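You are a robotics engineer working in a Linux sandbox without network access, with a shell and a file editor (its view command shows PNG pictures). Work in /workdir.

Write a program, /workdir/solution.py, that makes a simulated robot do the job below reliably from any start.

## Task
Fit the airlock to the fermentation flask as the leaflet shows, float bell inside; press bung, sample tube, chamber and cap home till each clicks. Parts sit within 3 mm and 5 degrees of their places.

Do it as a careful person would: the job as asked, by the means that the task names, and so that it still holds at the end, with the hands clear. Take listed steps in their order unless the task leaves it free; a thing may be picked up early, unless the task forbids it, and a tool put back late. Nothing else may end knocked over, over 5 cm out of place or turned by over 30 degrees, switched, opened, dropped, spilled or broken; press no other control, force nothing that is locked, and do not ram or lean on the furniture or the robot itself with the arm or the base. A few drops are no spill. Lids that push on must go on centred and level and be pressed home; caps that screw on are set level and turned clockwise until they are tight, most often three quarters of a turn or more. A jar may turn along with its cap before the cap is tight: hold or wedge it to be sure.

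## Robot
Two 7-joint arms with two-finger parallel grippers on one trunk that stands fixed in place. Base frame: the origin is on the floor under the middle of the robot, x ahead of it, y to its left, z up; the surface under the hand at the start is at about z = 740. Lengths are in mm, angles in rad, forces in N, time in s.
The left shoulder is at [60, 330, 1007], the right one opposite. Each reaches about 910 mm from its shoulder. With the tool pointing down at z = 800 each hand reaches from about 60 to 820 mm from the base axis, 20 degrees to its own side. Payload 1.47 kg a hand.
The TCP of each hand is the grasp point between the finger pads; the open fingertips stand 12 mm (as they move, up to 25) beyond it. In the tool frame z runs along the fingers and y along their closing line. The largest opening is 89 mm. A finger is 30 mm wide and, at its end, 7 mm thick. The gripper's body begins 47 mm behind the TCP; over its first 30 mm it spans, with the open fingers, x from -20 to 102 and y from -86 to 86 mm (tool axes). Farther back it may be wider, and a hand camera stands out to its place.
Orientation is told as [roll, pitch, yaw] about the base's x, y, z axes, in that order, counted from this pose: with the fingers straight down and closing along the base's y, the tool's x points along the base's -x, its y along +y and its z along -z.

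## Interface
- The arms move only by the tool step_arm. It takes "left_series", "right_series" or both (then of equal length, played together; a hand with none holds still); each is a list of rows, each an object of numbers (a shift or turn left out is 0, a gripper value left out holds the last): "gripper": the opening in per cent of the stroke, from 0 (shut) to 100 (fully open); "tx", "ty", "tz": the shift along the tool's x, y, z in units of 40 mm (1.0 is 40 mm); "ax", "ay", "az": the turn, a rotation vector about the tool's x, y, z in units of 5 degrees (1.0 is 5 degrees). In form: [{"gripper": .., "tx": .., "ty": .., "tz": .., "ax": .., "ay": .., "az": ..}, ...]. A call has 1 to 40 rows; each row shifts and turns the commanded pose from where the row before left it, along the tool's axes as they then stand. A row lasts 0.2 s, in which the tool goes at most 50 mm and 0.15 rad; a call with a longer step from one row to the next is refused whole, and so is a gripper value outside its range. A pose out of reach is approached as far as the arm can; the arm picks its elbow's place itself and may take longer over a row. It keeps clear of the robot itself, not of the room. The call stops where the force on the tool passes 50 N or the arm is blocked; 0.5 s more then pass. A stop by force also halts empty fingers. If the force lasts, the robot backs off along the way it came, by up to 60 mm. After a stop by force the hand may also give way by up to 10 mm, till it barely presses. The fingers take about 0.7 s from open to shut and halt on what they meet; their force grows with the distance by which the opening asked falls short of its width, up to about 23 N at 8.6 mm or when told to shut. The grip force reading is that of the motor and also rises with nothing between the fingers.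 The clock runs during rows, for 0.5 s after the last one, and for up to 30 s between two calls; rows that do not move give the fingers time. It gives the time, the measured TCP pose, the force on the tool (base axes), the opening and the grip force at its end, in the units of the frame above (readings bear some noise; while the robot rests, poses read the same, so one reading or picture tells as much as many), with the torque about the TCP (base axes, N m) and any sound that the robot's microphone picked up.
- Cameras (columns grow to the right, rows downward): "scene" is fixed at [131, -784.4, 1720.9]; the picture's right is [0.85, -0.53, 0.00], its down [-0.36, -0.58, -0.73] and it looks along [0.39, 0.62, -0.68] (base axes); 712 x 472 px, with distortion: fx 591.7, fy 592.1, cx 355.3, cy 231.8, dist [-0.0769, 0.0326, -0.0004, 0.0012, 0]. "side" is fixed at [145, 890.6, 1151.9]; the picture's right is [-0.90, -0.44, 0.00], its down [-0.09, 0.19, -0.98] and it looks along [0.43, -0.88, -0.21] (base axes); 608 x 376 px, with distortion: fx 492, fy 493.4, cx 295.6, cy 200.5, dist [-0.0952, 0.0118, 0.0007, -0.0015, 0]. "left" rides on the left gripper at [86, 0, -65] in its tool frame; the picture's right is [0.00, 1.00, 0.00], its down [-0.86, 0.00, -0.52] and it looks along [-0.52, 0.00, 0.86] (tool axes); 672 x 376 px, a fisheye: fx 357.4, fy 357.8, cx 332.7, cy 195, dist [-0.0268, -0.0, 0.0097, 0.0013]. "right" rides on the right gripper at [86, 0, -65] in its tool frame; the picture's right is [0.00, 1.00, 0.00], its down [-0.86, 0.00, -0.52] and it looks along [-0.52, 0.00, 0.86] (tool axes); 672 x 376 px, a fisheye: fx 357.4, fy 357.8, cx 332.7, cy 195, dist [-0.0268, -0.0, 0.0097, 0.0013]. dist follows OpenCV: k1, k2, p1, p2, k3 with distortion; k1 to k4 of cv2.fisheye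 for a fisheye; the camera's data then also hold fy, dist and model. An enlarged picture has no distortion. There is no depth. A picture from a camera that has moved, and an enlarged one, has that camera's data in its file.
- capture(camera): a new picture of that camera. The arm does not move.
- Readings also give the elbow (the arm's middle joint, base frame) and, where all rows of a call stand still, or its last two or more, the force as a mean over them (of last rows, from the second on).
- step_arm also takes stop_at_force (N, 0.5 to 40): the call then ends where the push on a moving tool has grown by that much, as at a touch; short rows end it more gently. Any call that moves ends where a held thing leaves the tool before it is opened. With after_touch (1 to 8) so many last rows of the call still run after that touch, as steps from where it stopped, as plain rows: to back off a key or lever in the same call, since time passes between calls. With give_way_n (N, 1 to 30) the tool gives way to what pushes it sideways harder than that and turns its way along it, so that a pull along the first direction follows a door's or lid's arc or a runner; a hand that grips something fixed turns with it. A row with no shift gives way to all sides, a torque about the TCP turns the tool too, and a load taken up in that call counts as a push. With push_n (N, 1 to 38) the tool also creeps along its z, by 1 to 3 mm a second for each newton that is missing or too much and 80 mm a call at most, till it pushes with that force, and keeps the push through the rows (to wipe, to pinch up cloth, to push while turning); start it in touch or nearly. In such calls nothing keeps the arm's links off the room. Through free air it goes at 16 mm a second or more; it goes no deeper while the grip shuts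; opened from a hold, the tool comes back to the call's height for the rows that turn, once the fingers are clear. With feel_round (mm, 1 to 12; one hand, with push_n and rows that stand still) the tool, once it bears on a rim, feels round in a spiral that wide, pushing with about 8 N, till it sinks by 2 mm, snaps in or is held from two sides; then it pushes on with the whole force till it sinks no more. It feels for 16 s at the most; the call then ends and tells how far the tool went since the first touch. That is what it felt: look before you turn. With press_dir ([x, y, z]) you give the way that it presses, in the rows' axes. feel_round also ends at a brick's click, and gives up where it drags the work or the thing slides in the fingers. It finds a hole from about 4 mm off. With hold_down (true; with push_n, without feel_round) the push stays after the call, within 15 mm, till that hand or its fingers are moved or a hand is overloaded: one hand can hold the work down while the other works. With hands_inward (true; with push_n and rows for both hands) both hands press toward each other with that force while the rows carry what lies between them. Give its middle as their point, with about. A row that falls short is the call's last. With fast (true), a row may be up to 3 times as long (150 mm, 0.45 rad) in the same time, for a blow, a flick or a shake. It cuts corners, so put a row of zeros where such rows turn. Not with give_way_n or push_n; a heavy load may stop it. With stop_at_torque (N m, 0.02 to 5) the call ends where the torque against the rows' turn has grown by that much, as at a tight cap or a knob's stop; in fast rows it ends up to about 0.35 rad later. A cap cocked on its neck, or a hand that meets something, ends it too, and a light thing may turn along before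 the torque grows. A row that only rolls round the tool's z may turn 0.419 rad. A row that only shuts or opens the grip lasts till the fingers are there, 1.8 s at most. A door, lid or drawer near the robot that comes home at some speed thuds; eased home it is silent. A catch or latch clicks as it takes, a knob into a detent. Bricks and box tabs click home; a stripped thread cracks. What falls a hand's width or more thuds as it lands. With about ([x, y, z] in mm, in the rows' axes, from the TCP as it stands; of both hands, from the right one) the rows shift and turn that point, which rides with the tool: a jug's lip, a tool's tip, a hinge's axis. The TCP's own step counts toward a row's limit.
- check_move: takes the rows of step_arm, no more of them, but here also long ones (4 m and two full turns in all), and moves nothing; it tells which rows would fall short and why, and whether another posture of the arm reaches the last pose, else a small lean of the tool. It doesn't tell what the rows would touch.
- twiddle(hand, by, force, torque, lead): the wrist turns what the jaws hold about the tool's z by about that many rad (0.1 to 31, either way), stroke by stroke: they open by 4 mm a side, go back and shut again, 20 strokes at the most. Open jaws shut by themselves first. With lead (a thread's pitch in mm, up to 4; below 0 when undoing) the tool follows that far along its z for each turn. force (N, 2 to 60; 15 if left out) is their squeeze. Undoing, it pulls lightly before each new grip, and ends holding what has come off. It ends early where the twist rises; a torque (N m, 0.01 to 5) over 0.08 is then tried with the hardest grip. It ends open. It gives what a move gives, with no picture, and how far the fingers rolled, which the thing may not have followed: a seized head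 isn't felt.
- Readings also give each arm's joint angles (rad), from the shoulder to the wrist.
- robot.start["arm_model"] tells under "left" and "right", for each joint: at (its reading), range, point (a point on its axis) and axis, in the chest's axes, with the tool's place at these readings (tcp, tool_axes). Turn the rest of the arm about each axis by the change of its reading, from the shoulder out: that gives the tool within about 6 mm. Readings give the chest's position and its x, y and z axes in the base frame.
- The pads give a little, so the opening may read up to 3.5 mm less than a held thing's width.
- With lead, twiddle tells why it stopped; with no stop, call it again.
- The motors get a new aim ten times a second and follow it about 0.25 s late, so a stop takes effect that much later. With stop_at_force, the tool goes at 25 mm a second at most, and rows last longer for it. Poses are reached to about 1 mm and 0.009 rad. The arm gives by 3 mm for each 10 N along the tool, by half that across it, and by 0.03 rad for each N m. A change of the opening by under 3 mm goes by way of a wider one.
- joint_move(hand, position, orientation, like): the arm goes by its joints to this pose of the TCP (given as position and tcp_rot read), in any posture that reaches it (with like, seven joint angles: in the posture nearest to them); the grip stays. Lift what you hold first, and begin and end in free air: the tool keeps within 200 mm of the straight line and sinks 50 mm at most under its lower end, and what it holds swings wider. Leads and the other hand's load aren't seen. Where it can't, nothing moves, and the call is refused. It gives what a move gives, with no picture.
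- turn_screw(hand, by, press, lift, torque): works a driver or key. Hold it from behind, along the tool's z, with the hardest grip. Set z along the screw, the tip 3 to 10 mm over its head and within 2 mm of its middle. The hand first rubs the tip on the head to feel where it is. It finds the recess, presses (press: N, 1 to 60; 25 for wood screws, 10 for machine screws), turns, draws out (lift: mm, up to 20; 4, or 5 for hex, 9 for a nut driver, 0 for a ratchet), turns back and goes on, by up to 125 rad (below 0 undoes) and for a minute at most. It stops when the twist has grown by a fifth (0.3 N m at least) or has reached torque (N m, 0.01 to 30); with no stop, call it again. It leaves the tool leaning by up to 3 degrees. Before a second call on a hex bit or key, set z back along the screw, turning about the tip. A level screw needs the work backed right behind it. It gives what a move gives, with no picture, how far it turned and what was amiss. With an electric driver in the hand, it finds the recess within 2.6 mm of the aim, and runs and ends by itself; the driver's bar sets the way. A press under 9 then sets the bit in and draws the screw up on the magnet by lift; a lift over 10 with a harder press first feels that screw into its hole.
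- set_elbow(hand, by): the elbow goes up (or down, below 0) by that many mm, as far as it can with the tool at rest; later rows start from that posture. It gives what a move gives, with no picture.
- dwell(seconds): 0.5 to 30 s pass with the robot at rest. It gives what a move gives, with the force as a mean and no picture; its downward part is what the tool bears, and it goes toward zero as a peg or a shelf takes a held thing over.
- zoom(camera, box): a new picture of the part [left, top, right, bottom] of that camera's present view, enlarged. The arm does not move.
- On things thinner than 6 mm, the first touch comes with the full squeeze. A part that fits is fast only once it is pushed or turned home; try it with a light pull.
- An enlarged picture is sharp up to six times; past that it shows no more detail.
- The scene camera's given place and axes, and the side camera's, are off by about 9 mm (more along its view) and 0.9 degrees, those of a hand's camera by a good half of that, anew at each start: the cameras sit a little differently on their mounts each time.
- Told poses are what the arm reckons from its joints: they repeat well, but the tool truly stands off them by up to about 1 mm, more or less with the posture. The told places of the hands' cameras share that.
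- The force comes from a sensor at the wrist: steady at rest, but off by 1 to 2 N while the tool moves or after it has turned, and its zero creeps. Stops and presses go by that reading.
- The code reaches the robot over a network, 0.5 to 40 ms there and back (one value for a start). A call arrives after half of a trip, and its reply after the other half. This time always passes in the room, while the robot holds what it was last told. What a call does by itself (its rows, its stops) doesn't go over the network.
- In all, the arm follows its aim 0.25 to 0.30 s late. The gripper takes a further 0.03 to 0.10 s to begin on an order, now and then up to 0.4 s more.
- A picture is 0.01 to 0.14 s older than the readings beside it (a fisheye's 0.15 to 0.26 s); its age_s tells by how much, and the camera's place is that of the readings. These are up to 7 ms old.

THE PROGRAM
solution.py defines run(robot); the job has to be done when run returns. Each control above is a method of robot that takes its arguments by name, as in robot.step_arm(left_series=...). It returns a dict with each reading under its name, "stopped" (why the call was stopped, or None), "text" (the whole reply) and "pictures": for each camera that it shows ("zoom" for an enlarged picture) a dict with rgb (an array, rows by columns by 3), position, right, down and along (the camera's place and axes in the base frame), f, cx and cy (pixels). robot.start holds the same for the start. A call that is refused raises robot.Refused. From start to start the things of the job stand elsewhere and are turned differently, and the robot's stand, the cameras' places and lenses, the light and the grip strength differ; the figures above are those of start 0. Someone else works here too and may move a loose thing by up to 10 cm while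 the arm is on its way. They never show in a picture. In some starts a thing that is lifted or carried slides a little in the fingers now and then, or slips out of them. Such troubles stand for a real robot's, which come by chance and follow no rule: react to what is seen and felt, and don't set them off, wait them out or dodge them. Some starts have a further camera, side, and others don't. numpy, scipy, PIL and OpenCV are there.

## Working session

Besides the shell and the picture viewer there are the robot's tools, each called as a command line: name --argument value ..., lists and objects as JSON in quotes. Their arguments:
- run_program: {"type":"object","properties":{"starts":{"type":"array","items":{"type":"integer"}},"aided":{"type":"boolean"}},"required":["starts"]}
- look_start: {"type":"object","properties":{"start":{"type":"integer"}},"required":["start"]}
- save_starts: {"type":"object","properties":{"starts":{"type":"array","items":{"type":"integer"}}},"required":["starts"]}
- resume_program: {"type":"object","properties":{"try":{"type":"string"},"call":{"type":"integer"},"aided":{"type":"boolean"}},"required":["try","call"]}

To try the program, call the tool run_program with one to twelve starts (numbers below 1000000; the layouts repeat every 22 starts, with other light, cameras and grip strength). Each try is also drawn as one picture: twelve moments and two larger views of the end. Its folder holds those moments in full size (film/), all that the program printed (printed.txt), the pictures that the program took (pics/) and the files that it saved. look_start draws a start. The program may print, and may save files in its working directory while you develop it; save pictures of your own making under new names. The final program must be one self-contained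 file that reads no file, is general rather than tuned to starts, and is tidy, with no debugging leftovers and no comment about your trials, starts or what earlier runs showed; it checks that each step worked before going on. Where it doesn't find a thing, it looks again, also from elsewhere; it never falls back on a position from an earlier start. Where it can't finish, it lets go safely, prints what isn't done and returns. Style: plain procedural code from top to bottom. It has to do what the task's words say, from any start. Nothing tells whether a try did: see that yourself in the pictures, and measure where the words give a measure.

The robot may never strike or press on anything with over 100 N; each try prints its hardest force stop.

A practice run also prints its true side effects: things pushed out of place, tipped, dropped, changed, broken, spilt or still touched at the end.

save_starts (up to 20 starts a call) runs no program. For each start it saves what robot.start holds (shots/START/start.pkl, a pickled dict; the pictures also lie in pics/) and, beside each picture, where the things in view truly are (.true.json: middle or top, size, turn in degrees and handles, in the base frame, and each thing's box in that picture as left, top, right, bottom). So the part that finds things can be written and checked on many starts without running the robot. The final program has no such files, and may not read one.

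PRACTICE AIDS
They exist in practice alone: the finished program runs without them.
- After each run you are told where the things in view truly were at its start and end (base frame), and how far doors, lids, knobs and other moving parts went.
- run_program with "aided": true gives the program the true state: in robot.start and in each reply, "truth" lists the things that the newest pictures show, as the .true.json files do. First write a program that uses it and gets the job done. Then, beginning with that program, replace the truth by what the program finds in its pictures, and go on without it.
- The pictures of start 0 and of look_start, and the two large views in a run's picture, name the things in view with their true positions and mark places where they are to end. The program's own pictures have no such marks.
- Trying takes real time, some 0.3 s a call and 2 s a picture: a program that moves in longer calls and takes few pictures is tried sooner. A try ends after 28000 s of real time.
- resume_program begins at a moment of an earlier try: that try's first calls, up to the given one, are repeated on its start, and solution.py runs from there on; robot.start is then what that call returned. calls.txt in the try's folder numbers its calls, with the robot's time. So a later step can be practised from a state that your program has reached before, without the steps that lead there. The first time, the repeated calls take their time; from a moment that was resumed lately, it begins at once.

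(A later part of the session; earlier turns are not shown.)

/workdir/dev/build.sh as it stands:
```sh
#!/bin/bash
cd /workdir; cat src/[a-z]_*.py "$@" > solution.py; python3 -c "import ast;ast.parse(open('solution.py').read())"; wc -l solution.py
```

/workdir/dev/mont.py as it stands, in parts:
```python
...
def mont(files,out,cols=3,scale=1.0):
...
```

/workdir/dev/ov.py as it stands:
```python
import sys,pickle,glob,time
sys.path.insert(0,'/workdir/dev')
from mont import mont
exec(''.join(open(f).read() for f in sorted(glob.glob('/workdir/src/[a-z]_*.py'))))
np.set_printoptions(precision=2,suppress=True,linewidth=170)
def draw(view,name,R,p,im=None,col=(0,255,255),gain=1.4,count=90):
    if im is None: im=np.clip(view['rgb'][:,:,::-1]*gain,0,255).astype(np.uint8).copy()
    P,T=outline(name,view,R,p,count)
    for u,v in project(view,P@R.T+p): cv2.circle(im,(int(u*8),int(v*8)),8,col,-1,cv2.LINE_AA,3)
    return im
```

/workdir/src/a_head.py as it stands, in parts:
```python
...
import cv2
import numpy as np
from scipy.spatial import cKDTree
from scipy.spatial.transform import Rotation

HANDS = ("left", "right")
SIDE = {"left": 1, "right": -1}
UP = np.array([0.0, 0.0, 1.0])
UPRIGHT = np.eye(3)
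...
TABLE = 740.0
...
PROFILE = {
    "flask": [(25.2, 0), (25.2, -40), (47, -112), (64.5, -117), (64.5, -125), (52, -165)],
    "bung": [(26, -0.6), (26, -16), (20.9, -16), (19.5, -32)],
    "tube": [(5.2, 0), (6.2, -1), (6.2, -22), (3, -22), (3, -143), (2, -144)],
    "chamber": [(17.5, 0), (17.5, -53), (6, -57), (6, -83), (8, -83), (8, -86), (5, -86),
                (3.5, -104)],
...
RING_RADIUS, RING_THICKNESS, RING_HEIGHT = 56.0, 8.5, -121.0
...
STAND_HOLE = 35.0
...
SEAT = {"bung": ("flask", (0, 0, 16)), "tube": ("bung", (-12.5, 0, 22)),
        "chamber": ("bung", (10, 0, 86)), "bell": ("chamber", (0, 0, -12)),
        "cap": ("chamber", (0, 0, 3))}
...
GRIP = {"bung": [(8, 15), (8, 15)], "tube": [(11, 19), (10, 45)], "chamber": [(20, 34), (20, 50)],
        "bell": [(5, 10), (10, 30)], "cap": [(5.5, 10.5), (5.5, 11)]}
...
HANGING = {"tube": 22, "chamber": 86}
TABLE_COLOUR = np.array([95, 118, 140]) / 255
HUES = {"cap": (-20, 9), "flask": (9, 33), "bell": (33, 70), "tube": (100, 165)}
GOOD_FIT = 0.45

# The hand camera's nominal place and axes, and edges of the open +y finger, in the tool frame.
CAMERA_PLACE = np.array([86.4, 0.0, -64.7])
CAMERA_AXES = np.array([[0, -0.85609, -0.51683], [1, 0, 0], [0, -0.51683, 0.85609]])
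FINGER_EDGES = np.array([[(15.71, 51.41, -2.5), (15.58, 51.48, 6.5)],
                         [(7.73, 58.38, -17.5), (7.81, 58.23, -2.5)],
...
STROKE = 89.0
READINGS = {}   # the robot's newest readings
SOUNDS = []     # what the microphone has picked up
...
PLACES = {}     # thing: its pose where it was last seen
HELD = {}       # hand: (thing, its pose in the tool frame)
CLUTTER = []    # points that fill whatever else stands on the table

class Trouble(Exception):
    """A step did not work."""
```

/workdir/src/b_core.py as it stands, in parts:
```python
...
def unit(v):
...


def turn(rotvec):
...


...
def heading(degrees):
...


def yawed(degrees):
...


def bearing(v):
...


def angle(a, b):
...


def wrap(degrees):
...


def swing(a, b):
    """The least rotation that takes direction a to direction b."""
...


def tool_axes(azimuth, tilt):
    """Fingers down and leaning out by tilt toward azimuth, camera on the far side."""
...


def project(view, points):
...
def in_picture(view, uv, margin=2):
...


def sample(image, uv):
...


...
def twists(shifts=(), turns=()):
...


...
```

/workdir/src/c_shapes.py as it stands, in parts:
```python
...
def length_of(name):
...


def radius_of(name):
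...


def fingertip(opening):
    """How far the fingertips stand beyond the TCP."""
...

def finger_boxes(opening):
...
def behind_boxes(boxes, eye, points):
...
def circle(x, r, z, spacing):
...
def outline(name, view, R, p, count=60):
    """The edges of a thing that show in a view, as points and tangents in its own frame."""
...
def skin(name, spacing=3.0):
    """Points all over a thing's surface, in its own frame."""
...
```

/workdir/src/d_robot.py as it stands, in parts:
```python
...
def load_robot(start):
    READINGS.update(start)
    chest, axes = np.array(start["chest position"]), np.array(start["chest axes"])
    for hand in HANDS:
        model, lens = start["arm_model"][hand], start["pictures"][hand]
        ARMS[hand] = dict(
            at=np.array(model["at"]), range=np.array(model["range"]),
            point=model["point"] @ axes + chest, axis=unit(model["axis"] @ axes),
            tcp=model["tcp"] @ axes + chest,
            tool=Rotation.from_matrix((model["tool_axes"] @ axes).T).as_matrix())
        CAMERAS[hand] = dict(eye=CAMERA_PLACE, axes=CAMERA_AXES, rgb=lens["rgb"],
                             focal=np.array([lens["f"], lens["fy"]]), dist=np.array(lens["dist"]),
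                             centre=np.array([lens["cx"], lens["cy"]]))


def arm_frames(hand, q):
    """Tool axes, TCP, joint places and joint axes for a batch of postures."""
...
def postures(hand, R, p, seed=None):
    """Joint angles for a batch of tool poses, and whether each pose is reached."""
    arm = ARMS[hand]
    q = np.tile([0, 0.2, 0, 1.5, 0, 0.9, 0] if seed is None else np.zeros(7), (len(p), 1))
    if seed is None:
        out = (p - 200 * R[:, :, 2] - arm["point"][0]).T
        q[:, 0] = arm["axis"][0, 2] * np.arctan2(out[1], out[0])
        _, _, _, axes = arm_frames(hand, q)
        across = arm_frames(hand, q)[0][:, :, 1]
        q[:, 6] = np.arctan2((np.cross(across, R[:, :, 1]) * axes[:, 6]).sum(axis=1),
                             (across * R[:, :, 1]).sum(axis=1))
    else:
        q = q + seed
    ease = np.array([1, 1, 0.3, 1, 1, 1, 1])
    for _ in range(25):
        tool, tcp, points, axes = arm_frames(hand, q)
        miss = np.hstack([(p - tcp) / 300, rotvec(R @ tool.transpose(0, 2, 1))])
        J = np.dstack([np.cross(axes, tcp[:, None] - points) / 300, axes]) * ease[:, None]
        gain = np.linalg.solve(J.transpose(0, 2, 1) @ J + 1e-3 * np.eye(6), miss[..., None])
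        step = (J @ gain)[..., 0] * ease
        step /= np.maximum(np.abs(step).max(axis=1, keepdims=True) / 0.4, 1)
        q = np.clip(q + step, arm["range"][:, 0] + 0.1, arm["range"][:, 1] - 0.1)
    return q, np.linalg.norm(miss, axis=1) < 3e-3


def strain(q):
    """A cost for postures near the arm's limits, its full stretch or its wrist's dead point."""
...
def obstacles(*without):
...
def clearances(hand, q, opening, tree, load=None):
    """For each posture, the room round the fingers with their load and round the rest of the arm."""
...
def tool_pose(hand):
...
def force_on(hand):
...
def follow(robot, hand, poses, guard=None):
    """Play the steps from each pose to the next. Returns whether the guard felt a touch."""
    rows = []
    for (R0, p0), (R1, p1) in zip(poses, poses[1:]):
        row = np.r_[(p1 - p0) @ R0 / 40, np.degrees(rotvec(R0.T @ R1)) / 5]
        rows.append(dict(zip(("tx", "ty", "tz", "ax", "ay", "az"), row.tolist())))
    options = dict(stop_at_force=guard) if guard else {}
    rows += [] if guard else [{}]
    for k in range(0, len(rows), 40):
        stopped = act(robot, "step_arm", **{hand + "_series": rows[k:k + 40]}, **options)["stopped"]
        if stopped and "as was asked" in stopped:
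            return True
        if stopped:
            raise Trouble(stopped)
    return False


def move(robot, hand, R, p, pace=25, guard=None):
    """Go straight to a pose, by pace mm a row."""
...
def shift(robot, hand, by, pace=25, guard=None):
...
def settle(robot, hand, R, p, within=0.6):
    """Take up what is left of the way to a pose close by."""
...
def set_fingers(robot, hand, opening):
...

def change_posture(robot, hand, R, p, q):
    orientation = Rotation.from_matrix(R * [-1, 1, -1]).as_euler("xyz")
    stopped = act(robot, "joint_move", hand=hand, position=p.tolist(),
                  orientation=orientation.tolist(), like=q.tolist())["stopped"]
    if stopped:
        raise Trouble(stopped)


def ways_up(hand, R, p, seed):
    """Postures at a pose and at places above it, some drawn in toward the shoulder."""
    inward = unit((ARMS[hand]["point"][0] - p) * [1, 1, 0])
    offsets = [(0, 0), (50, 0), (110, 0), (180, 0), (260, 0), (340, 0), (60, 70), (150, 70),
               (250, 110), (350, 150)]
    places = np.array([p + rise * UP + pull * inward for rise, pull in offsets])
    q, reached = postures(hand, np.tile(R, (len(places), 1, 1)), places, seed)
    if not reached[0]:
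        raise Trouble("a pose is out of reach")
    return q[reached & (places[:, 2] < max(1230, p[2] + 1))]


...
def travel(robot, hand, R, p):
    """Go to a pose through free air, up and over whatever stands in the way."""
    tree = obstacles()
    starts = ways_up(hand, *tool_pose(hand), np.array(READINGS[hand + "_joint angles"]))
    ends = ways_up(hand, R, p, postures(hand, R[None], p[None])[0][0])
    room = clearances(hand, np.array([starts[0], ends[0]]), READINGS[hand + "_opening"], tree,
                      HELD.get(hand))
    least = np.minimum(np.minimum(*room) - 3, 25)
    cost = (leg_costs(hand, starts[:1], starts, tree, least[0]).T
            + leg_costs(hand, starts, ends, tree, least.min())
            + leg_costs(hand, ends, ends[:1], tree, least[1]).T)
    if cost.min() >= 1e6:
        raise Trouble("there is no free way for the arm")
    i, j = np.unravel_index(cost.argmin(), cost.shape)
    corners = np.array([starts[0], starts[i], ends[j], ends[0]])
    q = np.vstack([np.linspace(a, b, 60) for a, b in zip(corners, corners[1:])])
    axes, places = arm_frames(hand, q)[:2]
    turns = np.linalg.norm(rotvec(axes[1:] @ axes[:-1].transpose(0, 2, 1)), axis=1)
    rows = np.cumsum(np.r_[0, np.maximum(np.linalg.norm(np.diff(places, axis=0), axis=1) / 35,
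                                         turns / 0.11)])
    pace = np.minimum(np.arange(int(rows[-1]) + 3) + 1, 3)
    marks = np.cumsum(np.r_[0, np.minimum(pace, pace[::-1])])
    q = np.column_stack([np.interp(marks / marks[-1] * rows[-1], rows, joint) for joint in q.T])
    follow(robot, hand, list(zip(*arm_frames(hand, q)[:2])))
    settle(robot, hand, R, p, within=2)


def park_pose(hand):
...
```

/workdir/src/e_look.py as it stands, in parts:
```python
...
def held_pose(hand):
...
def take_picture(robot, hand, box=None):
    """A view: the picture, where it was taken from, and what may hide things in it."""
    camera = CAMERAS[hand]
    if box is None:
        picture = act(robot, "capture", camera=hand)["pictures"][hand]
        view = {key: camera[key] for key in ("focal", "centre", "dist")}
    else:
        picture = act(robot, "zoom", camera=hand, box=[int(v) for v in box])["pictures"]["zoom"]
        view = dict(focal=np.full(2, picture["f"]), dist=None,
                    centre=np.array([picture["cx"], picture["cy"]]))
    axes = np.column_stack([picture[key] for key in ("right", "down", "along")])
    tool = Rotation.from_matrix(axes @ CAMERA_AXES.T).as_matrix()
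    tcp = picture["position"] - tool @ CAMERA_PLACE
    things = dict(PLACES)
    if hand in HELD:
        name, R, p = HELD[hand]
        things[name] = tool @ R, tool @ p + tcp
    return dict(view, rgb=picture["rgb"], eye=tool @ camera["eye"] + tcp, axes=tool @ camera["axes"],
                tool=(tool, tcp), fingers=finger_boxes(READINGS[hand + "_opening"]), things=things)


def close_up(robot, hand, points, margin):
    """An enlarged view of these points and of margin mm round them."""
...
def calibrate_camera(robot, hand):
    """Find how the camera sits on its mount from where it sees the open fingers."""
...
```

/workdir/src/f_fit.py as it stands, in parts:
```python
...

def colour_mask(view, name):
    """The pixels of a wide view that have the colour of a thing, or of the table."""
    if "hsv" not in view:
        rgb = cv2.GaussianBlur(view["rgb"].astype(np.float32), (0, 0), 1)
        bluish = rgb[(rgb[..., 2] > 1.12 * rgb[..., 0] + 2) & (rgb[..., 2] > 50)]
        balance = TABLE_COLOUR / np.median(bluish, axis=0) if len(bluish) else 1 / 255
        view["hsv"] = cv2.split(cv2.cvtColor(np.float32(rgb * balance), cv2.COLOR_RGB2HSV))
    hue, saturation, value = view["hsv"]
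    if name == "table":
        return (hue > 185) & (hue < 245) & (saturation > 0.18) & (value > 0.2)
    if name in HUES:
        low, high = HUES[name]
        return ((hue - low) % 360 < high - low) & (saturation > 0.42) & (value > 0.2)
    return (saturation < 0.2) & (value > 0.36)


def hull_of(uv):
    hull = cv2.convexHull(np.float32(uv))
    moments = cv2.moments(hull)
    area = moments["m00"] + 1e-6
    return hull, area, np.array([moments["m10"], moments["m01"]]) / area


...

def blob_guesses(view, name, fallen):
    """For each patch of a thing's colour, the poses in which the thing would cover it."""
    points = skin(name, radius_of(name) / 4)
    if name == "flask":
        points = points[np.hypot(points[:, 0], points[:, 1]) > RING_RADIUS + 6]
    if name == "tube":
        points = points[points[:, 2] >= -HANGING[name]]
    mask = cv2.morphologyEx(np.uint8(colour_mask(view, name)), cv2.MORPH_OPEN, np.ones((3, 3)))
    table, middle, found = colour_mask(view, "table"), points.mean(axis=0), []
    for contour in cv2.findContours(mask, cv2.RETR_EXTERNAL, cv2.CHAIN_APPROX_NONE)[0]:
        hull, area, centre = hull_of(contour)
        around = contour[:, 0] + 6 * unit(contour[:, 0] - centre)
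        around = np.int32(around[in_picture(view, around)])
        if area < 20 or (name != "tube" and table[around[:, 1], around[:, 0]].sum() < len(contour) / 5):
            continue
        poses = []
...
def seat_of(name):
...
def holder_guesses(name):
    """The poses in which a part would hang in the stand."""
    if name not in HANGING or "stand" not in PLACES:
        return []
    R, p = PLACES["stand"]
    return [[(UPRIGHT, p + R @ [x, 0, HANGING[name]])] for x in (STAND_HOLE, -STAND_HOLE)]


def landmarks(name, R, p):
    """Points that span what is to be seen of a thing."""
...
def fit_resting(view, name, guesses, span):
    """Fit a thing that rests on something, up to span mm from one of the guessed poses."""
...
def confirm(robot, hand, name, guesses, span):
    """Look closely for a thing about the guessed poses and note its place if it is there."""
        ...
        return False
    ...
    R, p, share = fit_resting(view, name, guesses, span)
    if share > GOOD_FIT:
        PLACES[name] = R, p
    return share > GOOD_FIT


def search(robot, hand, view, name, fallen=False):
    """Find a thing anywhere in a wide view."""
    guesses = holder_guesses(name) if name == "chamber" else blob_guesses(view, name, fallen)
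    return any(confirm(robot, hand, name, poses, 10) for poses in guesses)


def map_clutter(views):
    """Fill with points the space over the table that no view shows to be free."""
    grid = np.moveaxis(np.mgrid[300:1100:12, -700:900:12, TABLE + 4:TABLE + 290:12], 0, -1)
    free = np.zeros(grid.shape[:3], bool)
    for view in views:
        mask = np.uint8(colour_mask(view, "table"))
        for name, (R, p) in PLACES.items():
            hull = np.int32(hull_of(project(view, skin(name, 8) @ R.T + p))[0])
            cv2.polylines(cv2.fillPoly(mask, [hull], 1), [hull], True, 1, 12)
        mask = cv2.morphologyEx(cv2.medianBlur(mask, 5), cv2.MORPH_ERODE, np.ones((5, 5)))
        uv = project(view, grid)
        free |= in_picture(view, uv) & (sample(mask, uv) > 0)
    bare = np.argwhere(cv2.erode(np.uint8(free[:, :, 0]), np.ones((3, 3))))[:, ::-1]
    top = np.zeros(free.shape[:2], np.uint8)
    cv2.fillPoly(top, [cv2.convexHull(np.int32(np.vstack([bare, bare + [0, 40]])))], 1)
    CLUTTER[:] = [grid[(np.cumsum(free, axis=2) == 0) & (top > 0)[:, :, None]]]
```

View /workdir/dev/m.png

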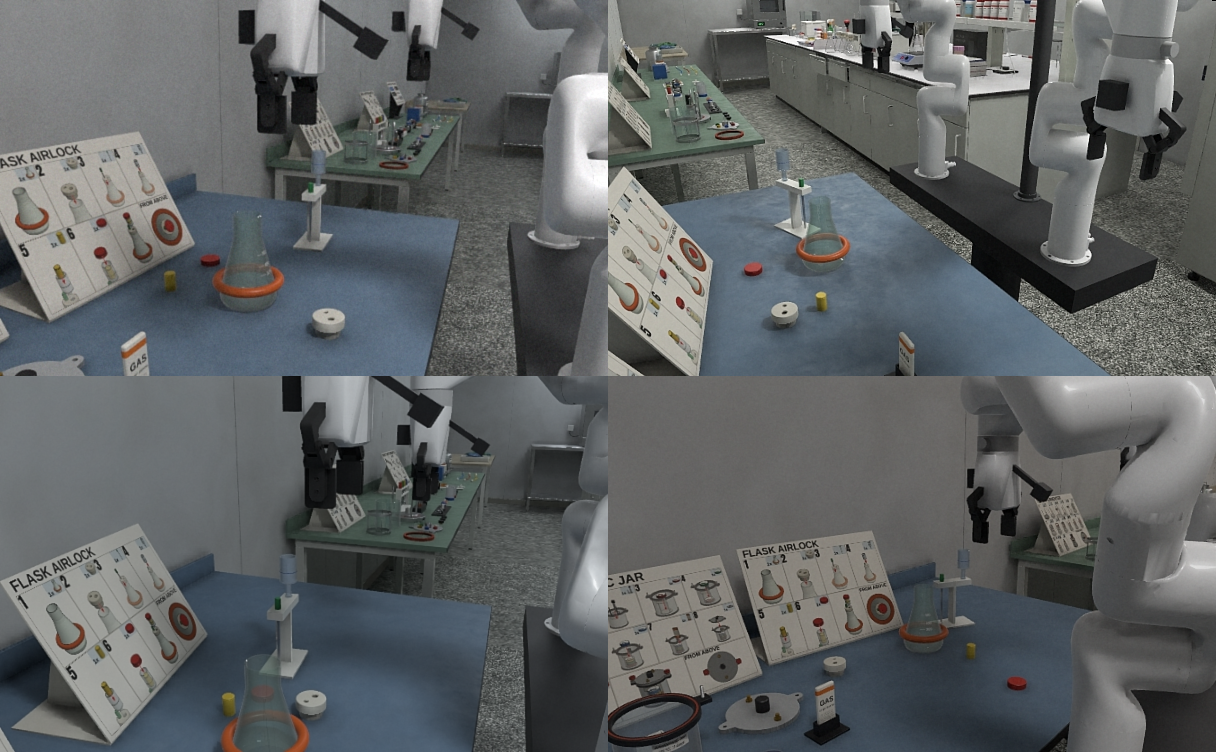

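```bash
cd /workdir && python3 - <<'EOF'
s=open('src/f_fit.py').read()
a=s.index('def colour_mask'); b=s.index('def hull_of')
s=s[:a]+'''def colour_mask(view, name):
    """The pixels that have the colour of a thing, or of the table."""
    if "hsv" not in view:
        rgb = cv2.GaussianBlur(view["rgb"].astype(np.float32), (0, 0), 1) * view["balance"]
        view["hsv"] = cv2.split(cv2.cvtColor(np.float32(rgb), cv2.COLOR_RGB2HSV))
    hue, saturation, value = view["hsv"]
    if name == "table":
        return (hue > 185) & (hue < 245) & (saturation > 0.18) & (value > 0.2)
    if name in HUES:
        low, high, least = HUES[name]
        return ((hue - low) % 360 < high - low) & (saturation > least) & (value > 0.15)
    return (saturation < 0.2) & (value > 0.36)


'''+s[b:]
s=s.replace('''    points = skin(name, radius_of(name) / 4)
    if name == "flask":
        points = points[np.hypot(points[:, 0], points[:, 1]) > RING_RADIUS + 6]
    if name == "tube":
        points = points[points[:, 2] >= -HANGING[name]]
    mask''','''    points = coloured_points(name)
    mask''')
s=s.replace('''def blob_guesses(''','''def coloured_points(name):
    points = skin(name, radius_of(name) / 4)
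    if name == "flask":
        return points[np.hypot(points[:, 0], points[:, 1]) > RING_RADIUS + 6]
    return points[points[:, 2] >= -HANGING[name]] if name == "tube" else points


def shows_colour(view, name, R, p):
    uv = project(view, coloured_points(name) * [0.85, 0.85, 1] @ R.T + p)
    return name not in HUES or sample(np.float32(colour_mask(view, name)), uv).mean() > 0.3


def blob_guesses(''')
s=s.replace('''    if share > GOOD_FIT:
        PLACES[name] = R, p
    return share > GOOD_FIT
''','''    found = share > GOOD_FIT and shows_colour(view, name, R, p)
    if found:
        PLACES[name] = R, p
    return found
''')
s=s.replace('''    guesses = holder_guesses(name) if name == "chamber" else blob_guesses(view, name, fallen)
    return any(''','''    guesses = holder_guesses(name)
    if name != "chamber":
        guesses += blob_guesses(view, name, fallen)
    return any(''')
s=s.replace('''    return [[(UPRIGHT, p + R @ [x, 0, HANGING[name]])] for x in (STAND_HOLE, -STAND_HOLE)]''',
'''    tops = [p + R @ [x, 0, HANGING[name]] for x in (STAND_HOLE, -STAND_HOLE)]
    taken = [PLACES[other][1] for other in HANGING if other != name and other in PLACES]
    return [[(UPRIGHT, top)] for top in tops if all(np.hypot(*(top - t)[:2]) > 15 for t in taken)]''')
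a=s.index('def map_clutter')
s=s[:a]+'''def map_clutter(views):
    """Fill with points the space over the table that no view shows to be free.

    What the views cannot bound from above is a leaflet, which leans back from its front edge.
    """
    grid = np.moveaxis(np.mgrid[300:1100:12, -700:900:12, TABLE + 4:TABLE + 290:12], 0, -1)
    free, seen = np.zeros(grid.shape[:3], bool), np.zeros(grid.shape[:2], bool)
    for view in views:
        mask = np.uint8(colour_mask(view, "table"))
        for name, (R, p) in PLACES.items():
            hull = np.int32(hull_of(project(view, skin(name, 8) @ R.T + p))[0])
            cv2.polylines(cv2.fillPoly(mask, [hull], 1), [hull], True, 1, 12)
        mask = cv2.erode(cv2.medianBlur(mask, 5), np.ones((5, 5)))
        uv, (tool, tcp) = project(view, grid), view["tool"]
        free |= in_picture(view, uv) & (sample(mask, uv) > 0)
        hidden = behind_boxes(view["fingers"], (view["eye"] - tcp) @ tool,
                              (grid[:, :, 0].reshape(-1, 3) - tcp) @ tool).reshape(seen.shape)
        seen |= in_picture(view, uv[:, :, 0]) & ~ndimage.binary_dilation(hidden, iterations=3)
    bare = np.argwhere(ndimage.binary_erosion(free[:, :, 0], iterations=2))[:, ::-1]
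    top = cv2.convexHull(np.int32(np.vstack([bare, bare + [0, 40]])))
    seen = ndimage.maximum_filter1d(seen, 21, axis=0, origin=10)
    seen &= cv2.fillPoly(np.zeros(seen.shape, np.uint8), [top], 1) > 0
    endless = seen & ~free.any(axis=2)
    ceiling = TABLE + np.where(endless, 15 + LEAFLET_SLOPE * 12 * np.cumsum(endless, axis=0), 300)
    filled = (np.cumsum(free, axis=2) == 0) & seen[..., None] & (grid[..., 2] < ceiling[..., None])
    CLUTTER[:] = [grid[filled]]
'''
open('src/f_fit.py','w').write(s)
s=open('src/a_head.py').read()
s=s.replace('HUES = {"cap": (-20, 9), "flask": (9, 33), "bell": (33, 70), "tube": (100, 165)}','''# The range of hue and the least saturation of the coloured things.
HUES = {"cap": (-20, 9, 0.42), "flask": (9, 33, 0.42), "bell": (33, 70, 0.42),
        "tube": (95, 170, 0.33)}
LEAFLET_SLOPE = 1.6''').replace('import numpy as np\n','import numpy as np\nfrom scipy import ndimage\n')
open('src/a_head.py','w').write(s)
s=open('src/e_look.py').read()
s=s.replace('''        view = {key: camera[key] for key in ("focal", "centre", "dist")}
''','''        view, rgb = {key: camera[key] for key in ("focal", "centre", "dist")}, picture["rgb"]
        bluish = rgb[(rgb[..., 2] > 1.12 * rgb[..., 0] + 2) & (rgb[..., 2] > 50)]
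        if len(bluish) > rgb.size / 15:
            camera["balance"] = TABLE_COLOUR / np.median(bluish, axis=0)
''')
s=s.replace('''    return dict(view, rgb=picture["rgb"], eye=tool @ camera["eye"] + tcp, axes=tool @ camera["axes"],
                tool=(tool, tcp), fingers=finger_boxes(READINGS[hand + "_opening"]), things=things)''',
'''    return dict(view, rgb=picture["rgb"], balance=camera["balance"], things=things,
                eye=tool @ camera["eye"] + tcp, axes=tool @ camera["axes"], tool=(tool, tcp),
                fingers=finger_boxes(READINGS[hand + "_opening"]))''')
open('src/e_look.py','w').write(s)
s=open('src/d_robot.py').read()
s=s.replace('''axes=CAMERA_AXES, rgb=lens["rgb"],''','''axes=CAMERA_AXES, rgb=lens["rgb"], balance=1 / 255,''')
a=s.index('    q = np.tile([0, 0.2'); b=s.index('    ease = np.array')
s=s[:a]+'''    q = np.tile([0, 0.2, 0, 1.5, 0, 0.9, 0] if seed is None else seed, (len(p), 1))
    if seed is None:
        out = (p - 200 * R[:, :, 2] - arm["point"][0]).T
        q[:, 0] = arm["axis"][0, 2] * np.arctan2(out[1], out[0])
        tool, _, _, axes = arm_frames(hand, q)
        q[:, 6] = np.arctan2((np.cross(tool[:, :, 1], R[:, :, 1]) * axes[:, 6]).sum(axis=1),
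                             (tool[:, :, 1] * R[:, :, 1]).sum(axis=1))
'''+s[b:]
s=s.replace('''    tree = obstacles()
    starts = ways_up(hand, *tool_pose(hand), np.array(READINGS[hand + "_joint angles"]))
    ends = ways_up(hand, R, p, postures(hand, R[None], p[None])[0][0])
''','''    tree, starts, ends = obstacles(), ways_up(hand, *tool_pose(hand)), ways_up(hand, R, p)
''')
s=s.replace('def ways_up(hand, R, p, seed):','def ways_up(hand, R, p):')
s=s.replace('''    q, reached = postures(hand, np.tile(R, (len(places), 1, 1)), places, seed)
    if not reached[0]:
''','''    seed = postures(hand, R[None], p[None])[0][0]
    q, reached = postures(hand, np.tile(R, (len(places), 1, 1)), places, seed)
    if not reached[0]:
''')
s=s.replace('''        if stopped and "as was asked" in stopped:
            return True
        if stopped:
''','''        if stopped and "as was asked" in stopped:
            return True
        if stopped:
            if "left the tool" in stopped:
                HELD.pop(hand, None)
''')
s+='''

def park(robot, hand):
    """Take a hand out of the way and bring its elbow back up."""
    R, p = park_pose(hand)
    if np.linalg.norm(tool_pose(hand)[1] - p) > 30:
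        travel(robot, hand, R, p)
        if abs(READINGS[hand + "_joint angles"][2]) > 0.8:
            change_posture(robot, hand, R, p)


def reach(robot, hand, R, p):
    park(robot, HANDS[hand == "left"])
    travel(robot, hand, R, p)
'''
s=s.replace('''def change_posture(robot, hand, R, p, q):
''','''def change_posture(robot, hand, R, p):
    q = postures(hand, R[None], p[None])[0][0]
''')
open('src/d_robot.py','w').write(s)
EOF
cat > src/g_plan.py <<'EOF'


# ----------------------------------------------------------------- planning

def pose_costs(hand, R, p, rises, opening, tree, load=None):
    """For a batch of tool poses, the cost of coming down on each through these heights."""
    cost = np.zeros(len(p))
    for rise in rises:
        q, reached = postures(hand, R, p + rise * UP)
        fingers, body = clearances(hand, q, opening, tree, load)
        crowding = (np.maximum(50 - body, 0) / 20) ** 2 + (np.maximum(20 - fingers, 0) / 15) ** 2
        cost += (strain(q) + crowding) / len(rises) + 1e3 * (~reached | (fingers < 0) | (body < 6))
    return cost


def overlook(robot, point, height, azimuth=0, hands=HANDS):
    """Bring a hand's camera to about this height over a point. Returns the hand."""
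    options, tree = [], obstacles()
    for lean in (0, 15, 30):
        for turned in (0, -40, 40):
            R = tool_axes(azimuth + turned, 31 + lean)
            eye = point + height * (UP - np.tan(np.radians(lean)) * heading(azimuth + turned))
            options.append((R, eye - R @ CAMERA_PLACE, lean / 10 + abs(turned) / 30))
    R, p, bias = map(np.array, zip(*options))
    costs = np.array([bias + pose_costs(hand, R, p, [0], STROKE, tree, HELD.get(hand))
                      + np.linalg.norm(tool_pose(hand)[1] - point) / 500 for hand in hands])
    h, k = np.unravel_index(costs.argmin(), costs.shape)
    if costs[h, k] >= 1e3:
        raise Trouble("a place cannot be looked at")
    reach(robot, hands[h], R[k], p[k])
    return hands[h]


def pad_point(limits):
    """Where on the pads to take a part's axis, as (x, distance from the fingertips, margin).

    Each limit is a direction in the tool frame and how far the fingers may reach that way.
    """
    x, back = np.mgrid[-12:12.1:0.5, 0:20.1:0.5].reshape(2, -1)
    margin = np.minimum(back, 0.8 * (15 - np.abs(x)))
    for way, most in limits:
        corner = 15 * abs(way[0]) - x * way[0] + np.maximum(back * way[2], (back - 40) * way[2])
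        margin[corner > most] = -1
    k = (margin + 0.02 * back - 0.02 * np.abs(x)).argmax()
    return x[k], back[k], margin[k]


def grasp_pose(name, R, p, azimuth, tilt):
    """The tool pose that grips a part from this side, and how well the pads then cover it."""
    lying = abs(R[2, 2]) < 0.7
    if lying:
        azimuth = bearing(R[:, 2]) + 180 * (abs(wrap(azimuth - bearing(R[:, 2]))) > 90)
    tool, (depth, deepest) = tool_axes(azimuth, tilt), GRIP[name][int(lying)]
    if R[2, 2] < -0.7:
        depth = deepest - 3
    middle = p - depth * R[:, 2]
    limits = [(-UP @ tool, middle[2] - TABLE - 2)]
    if R[2, 2] > -0.7:
        limits.append((-R[:, 2] @ tool, deepest - depth))
    x, back, margin = pad_point(limits)
    return tool, middle - tool @ [x, 0, fingertip(2 * radius_of(name)) - back], margin


def in_hand(name, tool, tcp, R, p):
    return name, tool.T @ R, (p - tcp) @ tool


def release_top(load):
    """Where the top of a held part is once it is as far into its seat as the fingers allow."""
    name, R, p = load
    tip = fingertip(2 * radius_of(name))
    lowest = max((p - [x, 0, z]) @ R[:, 2] for x in (-15, 15) for z in (tip, tip - 40))
    short = lowest + 1.5 - SEAT[name][1][2] if name in ("tube", "bell") else 0
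    return seat_of(name) + max(short, 0) * UP


def entry_top(name):
    """Where the top of a part is when its lower end meets what it goes into."""
    return seat_of(name) + (length_of(name) - SEAT[name][1][2]) * UP


def placing(hand, load, axes, top, rise, tree):
    """The best tool pose that brings a held part to a pose, turned any way about the vertical."""
    name, Rh, ph = load
    tools = np.array([yawed(yaw) @ axes @ Rh.T for yaw in range(0, 360, 15)])
    tcps = top - tools @ ph
    costs = pose_costs(hand, tools, tcps, (0, rise), 2 * radius_of(name) + 10, tree)
    k = costs.argmin()
    return costs[k], tools[k], tcps[k]


def placing_on_flask(hand, load, tree):
    top = release_top(load)
    return placing(hand, load, UPRIGHT, top, entry_top(load[0])[2] + 30 - top[2], tree)


def plan_grasp(name):
    """The hand, azimuth and tilt with which to take a part to the flask."""
    (R, p), tree, plans = PLACES[name], obstacles(name), []
    lift = length_of(name) - HANGING[name] + 30 if name in HANGING else 100
    for tilt in range(0, 50, 10):
        azimuths = np.arange(-150, 151, 15)
        grasps = [grasp_pose(name, R, p, azimuth, tilt) for azimuth in azimuths]
        tools, tcps, margins = map(np.array, zip(*grasps))
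        for hand in HANDS:
            costs = pose_costs(hand, tools, tcps, (0, 40, lift), 2 * radius_of(name) + 18, tree)
            k = costs.argmin()
            onward = placing_on_flask(hand, in_hand(name, tools[k], tcps[k], R, p), tree)[0]
            plans.append((costs[k] + onward + (tilt / 30) ** 2, hand, azimuths[k], tilt))
    if min(plans)[0] >= 1e3:
        raise Trouble(f"no hand can take the {name} to the flask")
    return min(plans)[1:]
EOF
cat > src/h_job.py <<'EOF'


# ------------------------------------------------------------------ the job

def missing(names):
    held = [load[0] for load in HELD.values()]
    return [name for name in names if name not in PLACES and name not in held]


def survey(robot):
    """Go over the table with both hands' cameras: calibrate them and find what is there."""
    views = []
    for hand in HANDS:
        calibrated = False
        for x in (700, 550, 420):
            overlook(robot, np.array([x, 200 * SIDE[hand], TABLE]), 460, hands=[hand])
            calibrated = calibrated or calibrate_camera(robot, hand)
            views.append(take_picture(robot, hand))
            for name in missing(THINGS):
                search(robot, hand, views[-1], name)
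        if not calibrated:
            raise Trouble(f"the {hand} camera does not show its fingers")
    find(robot, THINGS)
    map_clutter(views)


def find(robot, names, fallen=False):
    """Look from one place after another until these things are found."""
    for x, y, azimuth in LOOKOUTS:
        if not missing(names):
            return
        hand = overlook(robot, np.array([x, y, TABLE]), 430, azimuth)
        view = take_picture(robot, hand)
        for name in missing(names):
            search(robot, hand, view, name, fallen)
    if missing(names):
        raise Trouble("not found: " + ", ".join(missing(names)))


def check_place(robot, hand, name, span):
    """Make sure that a thing is where it was, and note its place more exactly."""
    if not confirm(robot, hand, name, [PLACES[name]], span):
        del PLACES[name]
        raise Trouble(f"the {name} is not where it was")


def see_load(robot, hand, view, slack):
    """Note how the held part sits in the fingers, which may be up to slack mm off."""
    (name, Rh, ph), (tool, tcp) = HELD[hand], view["tool"]
    pivot = tcp + tool[:, 2] * (fingertip(2 * radius_of(name)) - 6)
    tips = [turn(np.radians(a) * tool[:, 1]) for a in np.arange(-slack, slack + 1, slack / 4)]
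    guesses = [(tip @ tool @ Rh, pivot + tip @ (tool @ ph + tcp - pivot)) for tip in tips]
    if name == "bung":
        guesses = [(R @ yawed(yaw), p) for R, p in guesses for yaw in (-8, 0, 8)]
    axis, across = tool @ Rh[:, 2], tool[:, 1]
    freedom = twists([3 * axis, across, 3 * np.cross(axis, across)],
                     [3 * across, np.cross(axis, across), 5 * axis])
    R, p, share = fit(view, name, guesses, slack * axis, slack / 2 * np.cross(axis, across), freedom)
    if share > GOOD_FIT:
        HELD[hand] = in_hand(name, tool, tcp, R, p)
        view["things"][name] = R, p
    return share > GOOD_FIT


def check_load(robot, hand):
    """Make sure that the fingers still hold their part, and see how it sits."""
    name = HELD[hand][0]
    if abs(READINGS[hand + "_opening"] - 2 * radius_of(name)) > 4.5:
        del HELD[hand]
        raise Trouble(f"the {name} is not in the fingers")
    R, p = held_pose(hand)
    view = close_up(robot, hand, skin(name, 6) @ R.T + p, 6)
    if not see_load(robot, hand, view, 5) and not see_load(robot, hand, view, 16):
        raise Trouble(f"the {name} cannot be made out in the fingers")


def pick(robot, name):
    """Take a part up. Returns the hand that holds it."""
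    hand, azimuth, tilt = plan_grasp(name)
    tool, tcp, _ = grasp_pose(name, *PLACES[name], azimuth, tilt)
    set_fingers(robot, hand, 2 * radius_of(name) + 18)
    reach(robot, hand, tool, tcp + (GRIP[name][0][1] + 45) * UP)
    for height, span in ((GRIP[name][0][1] + 8, 12), (0, 5), (0, 4)):
        check_place(robot, hand, name, span)
        tool, tcp, _ = grasp_pose(name, *PLACES[name], azimuth, tilt)
        if move(robot, hand, tool, tcp + height * UP, 5, guard=6):
            shift(robot, hand, 30 * UP)
            raise Trouble(f"the hand met something on its way to the {name}")
    settle(robot, hand, tool, tcp)
    set_fingers(robot, hand, 0)
    HELD[hand] = in_hand(name, *tool_pose(hand), *PLACES.pop(name))
    if abs(READINGS[hand + "_opening"] - 2 * radius_of(name)) > 4.5:
        raise Trouble(f"the fingers missed the {name}")
    lift = length_of(name) - HANGING[name] + 25 if name in HANGING else 50
    if shift(robot, hand, lift * UP, 5, guard=8):
        raise Trouble(f"the {name} does not come free")
    check_load(robot, hand)
    return hand


def update_stack(name):
    """After a fitted part or the flask was seen, note the places of those that sit on it."""
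    for part, (base, _) in SEAT.items():
        if base == name and part in FITTED:
            PLACES[part] = PLACES[base][0], seat_of(part)
            update_stack(part)


def bring_over(robot, hand, top, pace=10):
    """Bring the held part upright to where its top is at this point."""
    (tool, tcp), (R, p) = tool_pose(hand), held_pose(hand)
    righting = swing(R[:, 2], UP)
    return move(robot, hand, righting @ tool, top + righting @ (tcp - p), pace, guard=6)


def line_up(robot, hand):
    """Bring the held part upright and right over its seat, looking at both in one picture."""
    name = HELD[hand][0]
    base = SEAT[name][0]
    for _ in range(6):
        if bring_over(robot, hand, entry_top(name) + 8 * UP):
            raise Trouble(f"the {name} met something over the flask")
        R, p = held_pose(hand)
        view = close_up(robot, hand, np.vstack([skin(name, 6) @ R.T + p,
                                                landmarks(base, *PLACES[base])]), 4)
        if not see_load(robot, hand, view, 3):
            check_load(robot, hand)
            continue
        R, p, share = fit_resting(view, base, [PLACES[base]], 2)
        if share > GOOD_FIT:
            PLACES[base] = R, p
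        R, p = view["things"][name]
        miss = (seat_of(name) - p + length_of(name) * R[:, 2]) * [1, 1, 0]
        if np.linalg.norm(miss) < 0.7 and angle(R[:, 2], UP) < 1:
            return
    if np.linalg.norm(miss) > 1.5:
        raise Trouble(f"the {name} does not line up with its seat")


def press_home(robot, hand):
    """Push the held part down until it clicks."""
    name, rest = HELD[hand][0], force_on(hand)
    for step in range(16):
        if clicked() or (force_on(hand) - rest)[2] > 28:
            break
        R, p = tool_pose(hand)
        follow(robot, hand, [(R, p), (R, p - 1.5 * UP)])
    return clicked()


def clicked():
    return any("snap" in sound or "click" in sound for sound in SOUNDS)


def let_go(robot, hand):
    name = HELD.pop(hand)[0]
    set_fingers(robot, hand, 2 * radius_of(name) + 12)
    R, p = tool_pose(hand)
    shift(robot, hand, 50 * UP, 12)


def insert(robot, hand):
    name = HELD[hand][0]
    base = SEAT[name][0]
    cost, tool, tcp = placing_on_flask(hand, HELD[hand], obstacles())
    if cost >= 1e3:
        raise Trouble(f"the hand cannot bring the {name} to the flask")
    over = entry_top(name) + 35 * UP - tool @ HELD[hand][2]
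    reach(robot, hand, tool, over - 45 * unit(tool[:, 0] * [1, 1, 0]))
    check_load(robot, hand)
    check_place(robot, hand, "flask", 12)
    if base != "flask":
        check_place(robot, hand, base, 6)
        update_stack(base)
    line_up(robot, hand)
    goal = release_top(HELD[hand])
    shift(robot, hand, (goal - held_pose(hand)[1]) * UP, 4, guard=6)
    if held_pose(hand)[1][2] > goal[2] + 6:
        shift(robot, hand, (entry_top(name) + 8 * UP - held_pose(hand)[1]) * UP, 10)
        raise Trouble(f"the {name} met something on its way in")
    if name != "bell":
        press_home(robot, hand)
    let_go(robot, hand)
    return hand


def assemble(robot, name):
    SOUNDS.clear()
    hand = pick(robot, name)
    insert(robot, hand)
    if not confirm(robot, hand, name, [(UPRIGHT, seat_of(name))], 4):
        raise Trouble(f"the {name} is not on its seat")
    FITTED.append(name)


def run(robot):
    load_robot(robot.start)
    try:
        for hand in HANDS:
            change_posture(robot, hand, *park_pose(hand))
        survey(robot)
        for name in SEAT:
            assemble(robot, name)
        for hand in HANDS:
            park(robot, hand)
    except (Trouble, robot.Refused) as trouble:
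        print("Not done:", ", ".join(name for name in SEAT if name not in FITTED), "-", trouble)
EOF
python3 - <<'EOF'
s=open('/workdir/src/a_head.py').read()
s=s.replace('CLUTTER = []  ','FITTED = []     # the parts that sit home\nCLUTTER = []  ')
s=s.replace('''GOOD_FIT = 0.45
''','''GOOD_FIT = 0.45
THINGS = ("flask", "stand", "bung", "chamber", "tube", "bell", "cap")
# Further places on the table to look down on, each with the way that the hand points.
LOOKOUTS = [(620, 0, 0), (600, -260, 30), (600, 260, -30), (440, 0, 0), (440, -280, 0),
            (440, 280, 0), (740, -200, 40), (740, 200, -40), (600, 480, 0), (600, 0, 60)]
''')
open('/workdir/src/a_head.py','w').write(s)
EOF
cat > dev/hooks.py <<'EOF'


# ======================= development hooks
import pickle,time,traceback
np.set_printoptions(precision=1,suppress=True,linewidth=200)
TRUE={}; SHOT=[0]; FITS=[]; CALLS=[0]
def say(*a): print(f"[{READINGS['time_s']:.0f}|{CALLS[0]}]",*a,flush=True)
_act=act
def act(robot,control,**k):
    CALLS[0]+=1
    r=_act(robot,control,**k)
    if control in('capture','zoom'):
        TRUE.clear()
        for t in r.get('truth') or []:
            if t['name']!='sachet stand': TRUE[t['name'].split()[-1]]=t
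    if r.get('heard'): say('   HEARD',r['heard'])
    if r.get('stopped'): say('   STOP',r['stopped'][:110],np.array(r['left_wrist_force']),np.array(r['right_wrist_force']))
    if 'short' in r['text']: say('   SHORT',[l for l in r['text'].split('\n') if 'short' in l])
    return r
_fit=fit
def fit(view,name,guesses,*a,**k):
    t0=time.process_time()
    R,p,share=_fit(view,name,guesses,*a,**k)
    im=np.clip(view['rgb'][:,:,::-1]*1.3,0,255).astype(np.uint8).copy()
    P,T=outline(name,view,R,p,90)
    if len(P):
        for u,v in project(view,P@R.T+p): cv2.circle(im,(int(u*8),int(v*8)),9,(0,255,255),-1,cv2.LINE_AA,3)
    SHOT[0]+=1; cv2.putText(im,f'{SHOT[0]} {name} {share:.2f}',(5,25),0,.8,(255,255,255),2); cv2.imwrite(f'f{SHOT[0]:03d}_{name}.jpg',im)
    v={k:x for k,x in view.items() if isinstance(k,str) and k!='hsv'}; v['rgb']=cv2.imencode('.jpg',v['rgb'],[1,95])[1]; v['things']=dict(v['things'])
    pickle.dump((v,name,guesses,a,k,(R,p,share),TRUE.get(name)),open(f'f{SHOT[0]:03d}.pkl','wb'))
    e=''
    if name in TRUE:
        c=p-R[:,2]*length_of(name)/2; e=f"err {c-TRUE[name]['centre']} tilt {TRUE[name].get('tilt')}"
    g=guesses[len(guesses)//2]
    say(f"   fit{SHOT[0]} {name} {share:.2f} n{len(P)} {p} d{p-g[1]} tilt {angle(R[:,2],UP):.1f} {e} cpu {time.process_time()-t0:.1f}")
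    return R,p,share
def traced(f):
    def g(*a,**k):
        t0=time.process_time()
        try: r=f(*a,**k)
        except Trouble as e:
            say('TROUBLE in',f.__name__,e); raise
        say(f.__name__,[x for x in a if isinstance(x,str)],'->',r if isinstance(r,(str,bool,tuple)) and len(str(r))<120 else '',f'cpu {time.process_time()-t0:.1f}')
        return r
    return g
for n in 'calibrate_camera survey find plan_grasp pick line_up press_home insert assemble'.split():
    if n in globals(): globals()[n]=traced(globals()[n])
_follow=follow
def follow(robot,hand,poses,guard=None):
    r=_follow(robot,hand,poses,guard)
    if hand in HELD and (len(poses)==2 or guard): say('      top',held_pose(hand)[1],'F',force_on(hand),READINGS[hand+'_opening'])
    return r
_run=run
def run(robot):
    _run(robot)
    say('END',FITTED,f'cpu {time.process_time():.0f}')
    for _ in range(30): print(' '*60)
    print('RESULT',FITTED)
EOF
sed -i 's/^    for _ in range(30): print.*$//' dev/hooks.py
dev/build.sh dev/hooks.py && cat > dev/t.py <<'EOF'
exec(open('/workdir/dev/ov.py').read())
ims=[]
for f in sorted(glob.glob('dev/sv*.pkl')):
    views,T=pickle.load(open(f,'rb')); k=f[6:-4]
    load_robot(pickle.load(open(f'shots/{k}/start.pkl','rb')))
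    for v in views:
        rgb=v['rgb']; v['balance']=TABLE_COLOUR/np.median(rgb[(rgb[..., 2] > 1.12 * rgb[..., 0] + 2) & (rgb[..., 2] > 50)],axis=0)
    PLACES.clear()
    for n in list(PROFILE)+['stand']:
        if n in T: t=T[n]; PLACES[n]=(yawed(t['yaw']),np.r_[t['centre'][:2],t['foot_top_z'][1]].astype(float))
    map_clutter(views); im=np.zeros((400,800,3),np.uint8)
    for x,y,z in CLUTTER[0]: cv2.circle(im,(int((900-y)/2),int((1100-x)/2)),4,(255,int(min(255,z-740)),40),-1)
    for n,(R,p) in PLACES.items(): cv2.circle(im,(int((900-p[1])/2),int((1100-p[0])/2)),int(radius_of(n)/2),(0,255,255),1)
    ims.append(im); out=[]; t0=time.time()
    for n in SEAT:
        try: h,az,t=plan_grasp(n); out.append(f'{n} {h} {az} {t}')
        except Trouble as e: out.append(str(e))
        PLACES[n]=(UPRIGHT,seat_of(n))
    print(k,out,round(time.time()-t0,1))
mont(ims,'dev/m.png',4,.45)
EOF
python3 dev/t.py
```

```text
1251 solution.py
0 ['bung right 45 20', 'tube right -60 20', 'chamber right 15 0', 'bell right 30 10', 'cap left -15 30'] 4.0
1 ['bung left 0 10', 'tube left -75 20', 'chamber left -45 10', 'bell left 0 20', 'cap right 45 40'] 4.5
10 ['bung left -15 0', 'tube left -45 20', 'chamber right 15 0', 'bell left -30 30', 'cap right 0 10'] 3.5
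13 ['bung left 30 10', 'tube right -45 20', 'chamber right 0 20', 'bell left 0 10', 'cap left -30 10'] 3.6
2 ['bung right 45 10', 'tube right -15 20', 'chamber right 15 0', 'bell left -15 0', 'cap right 75 20'] 3.7
3 ['bung left 15 0', 'tube left -75 20', 'chamber left -45 20', 'bell left -75 30', 'cap left 15 20'] 3.8
4 ['bung left -15 0', 'tube left -75 20', 'chamber left -45 20', 'bell left 30 10', 'cap left -30 20'] 3.7
7 ['bung left 30 30', 'tube right -75 20', 'chamber right 0 20', 'bell right -15 20', 'cap right 135 20'] 4.1
8 ['bung left 0 0', 'tube right -75 20', 'chamber right 15 20', 'bell left -30 10', 'cap left 15 10'] 3.8
9 ['bung right 30 10', 'tube right -30 20', 'chamber right 0 20', 'bell right 45 20', 'cap left -60 30'] 3.4
```

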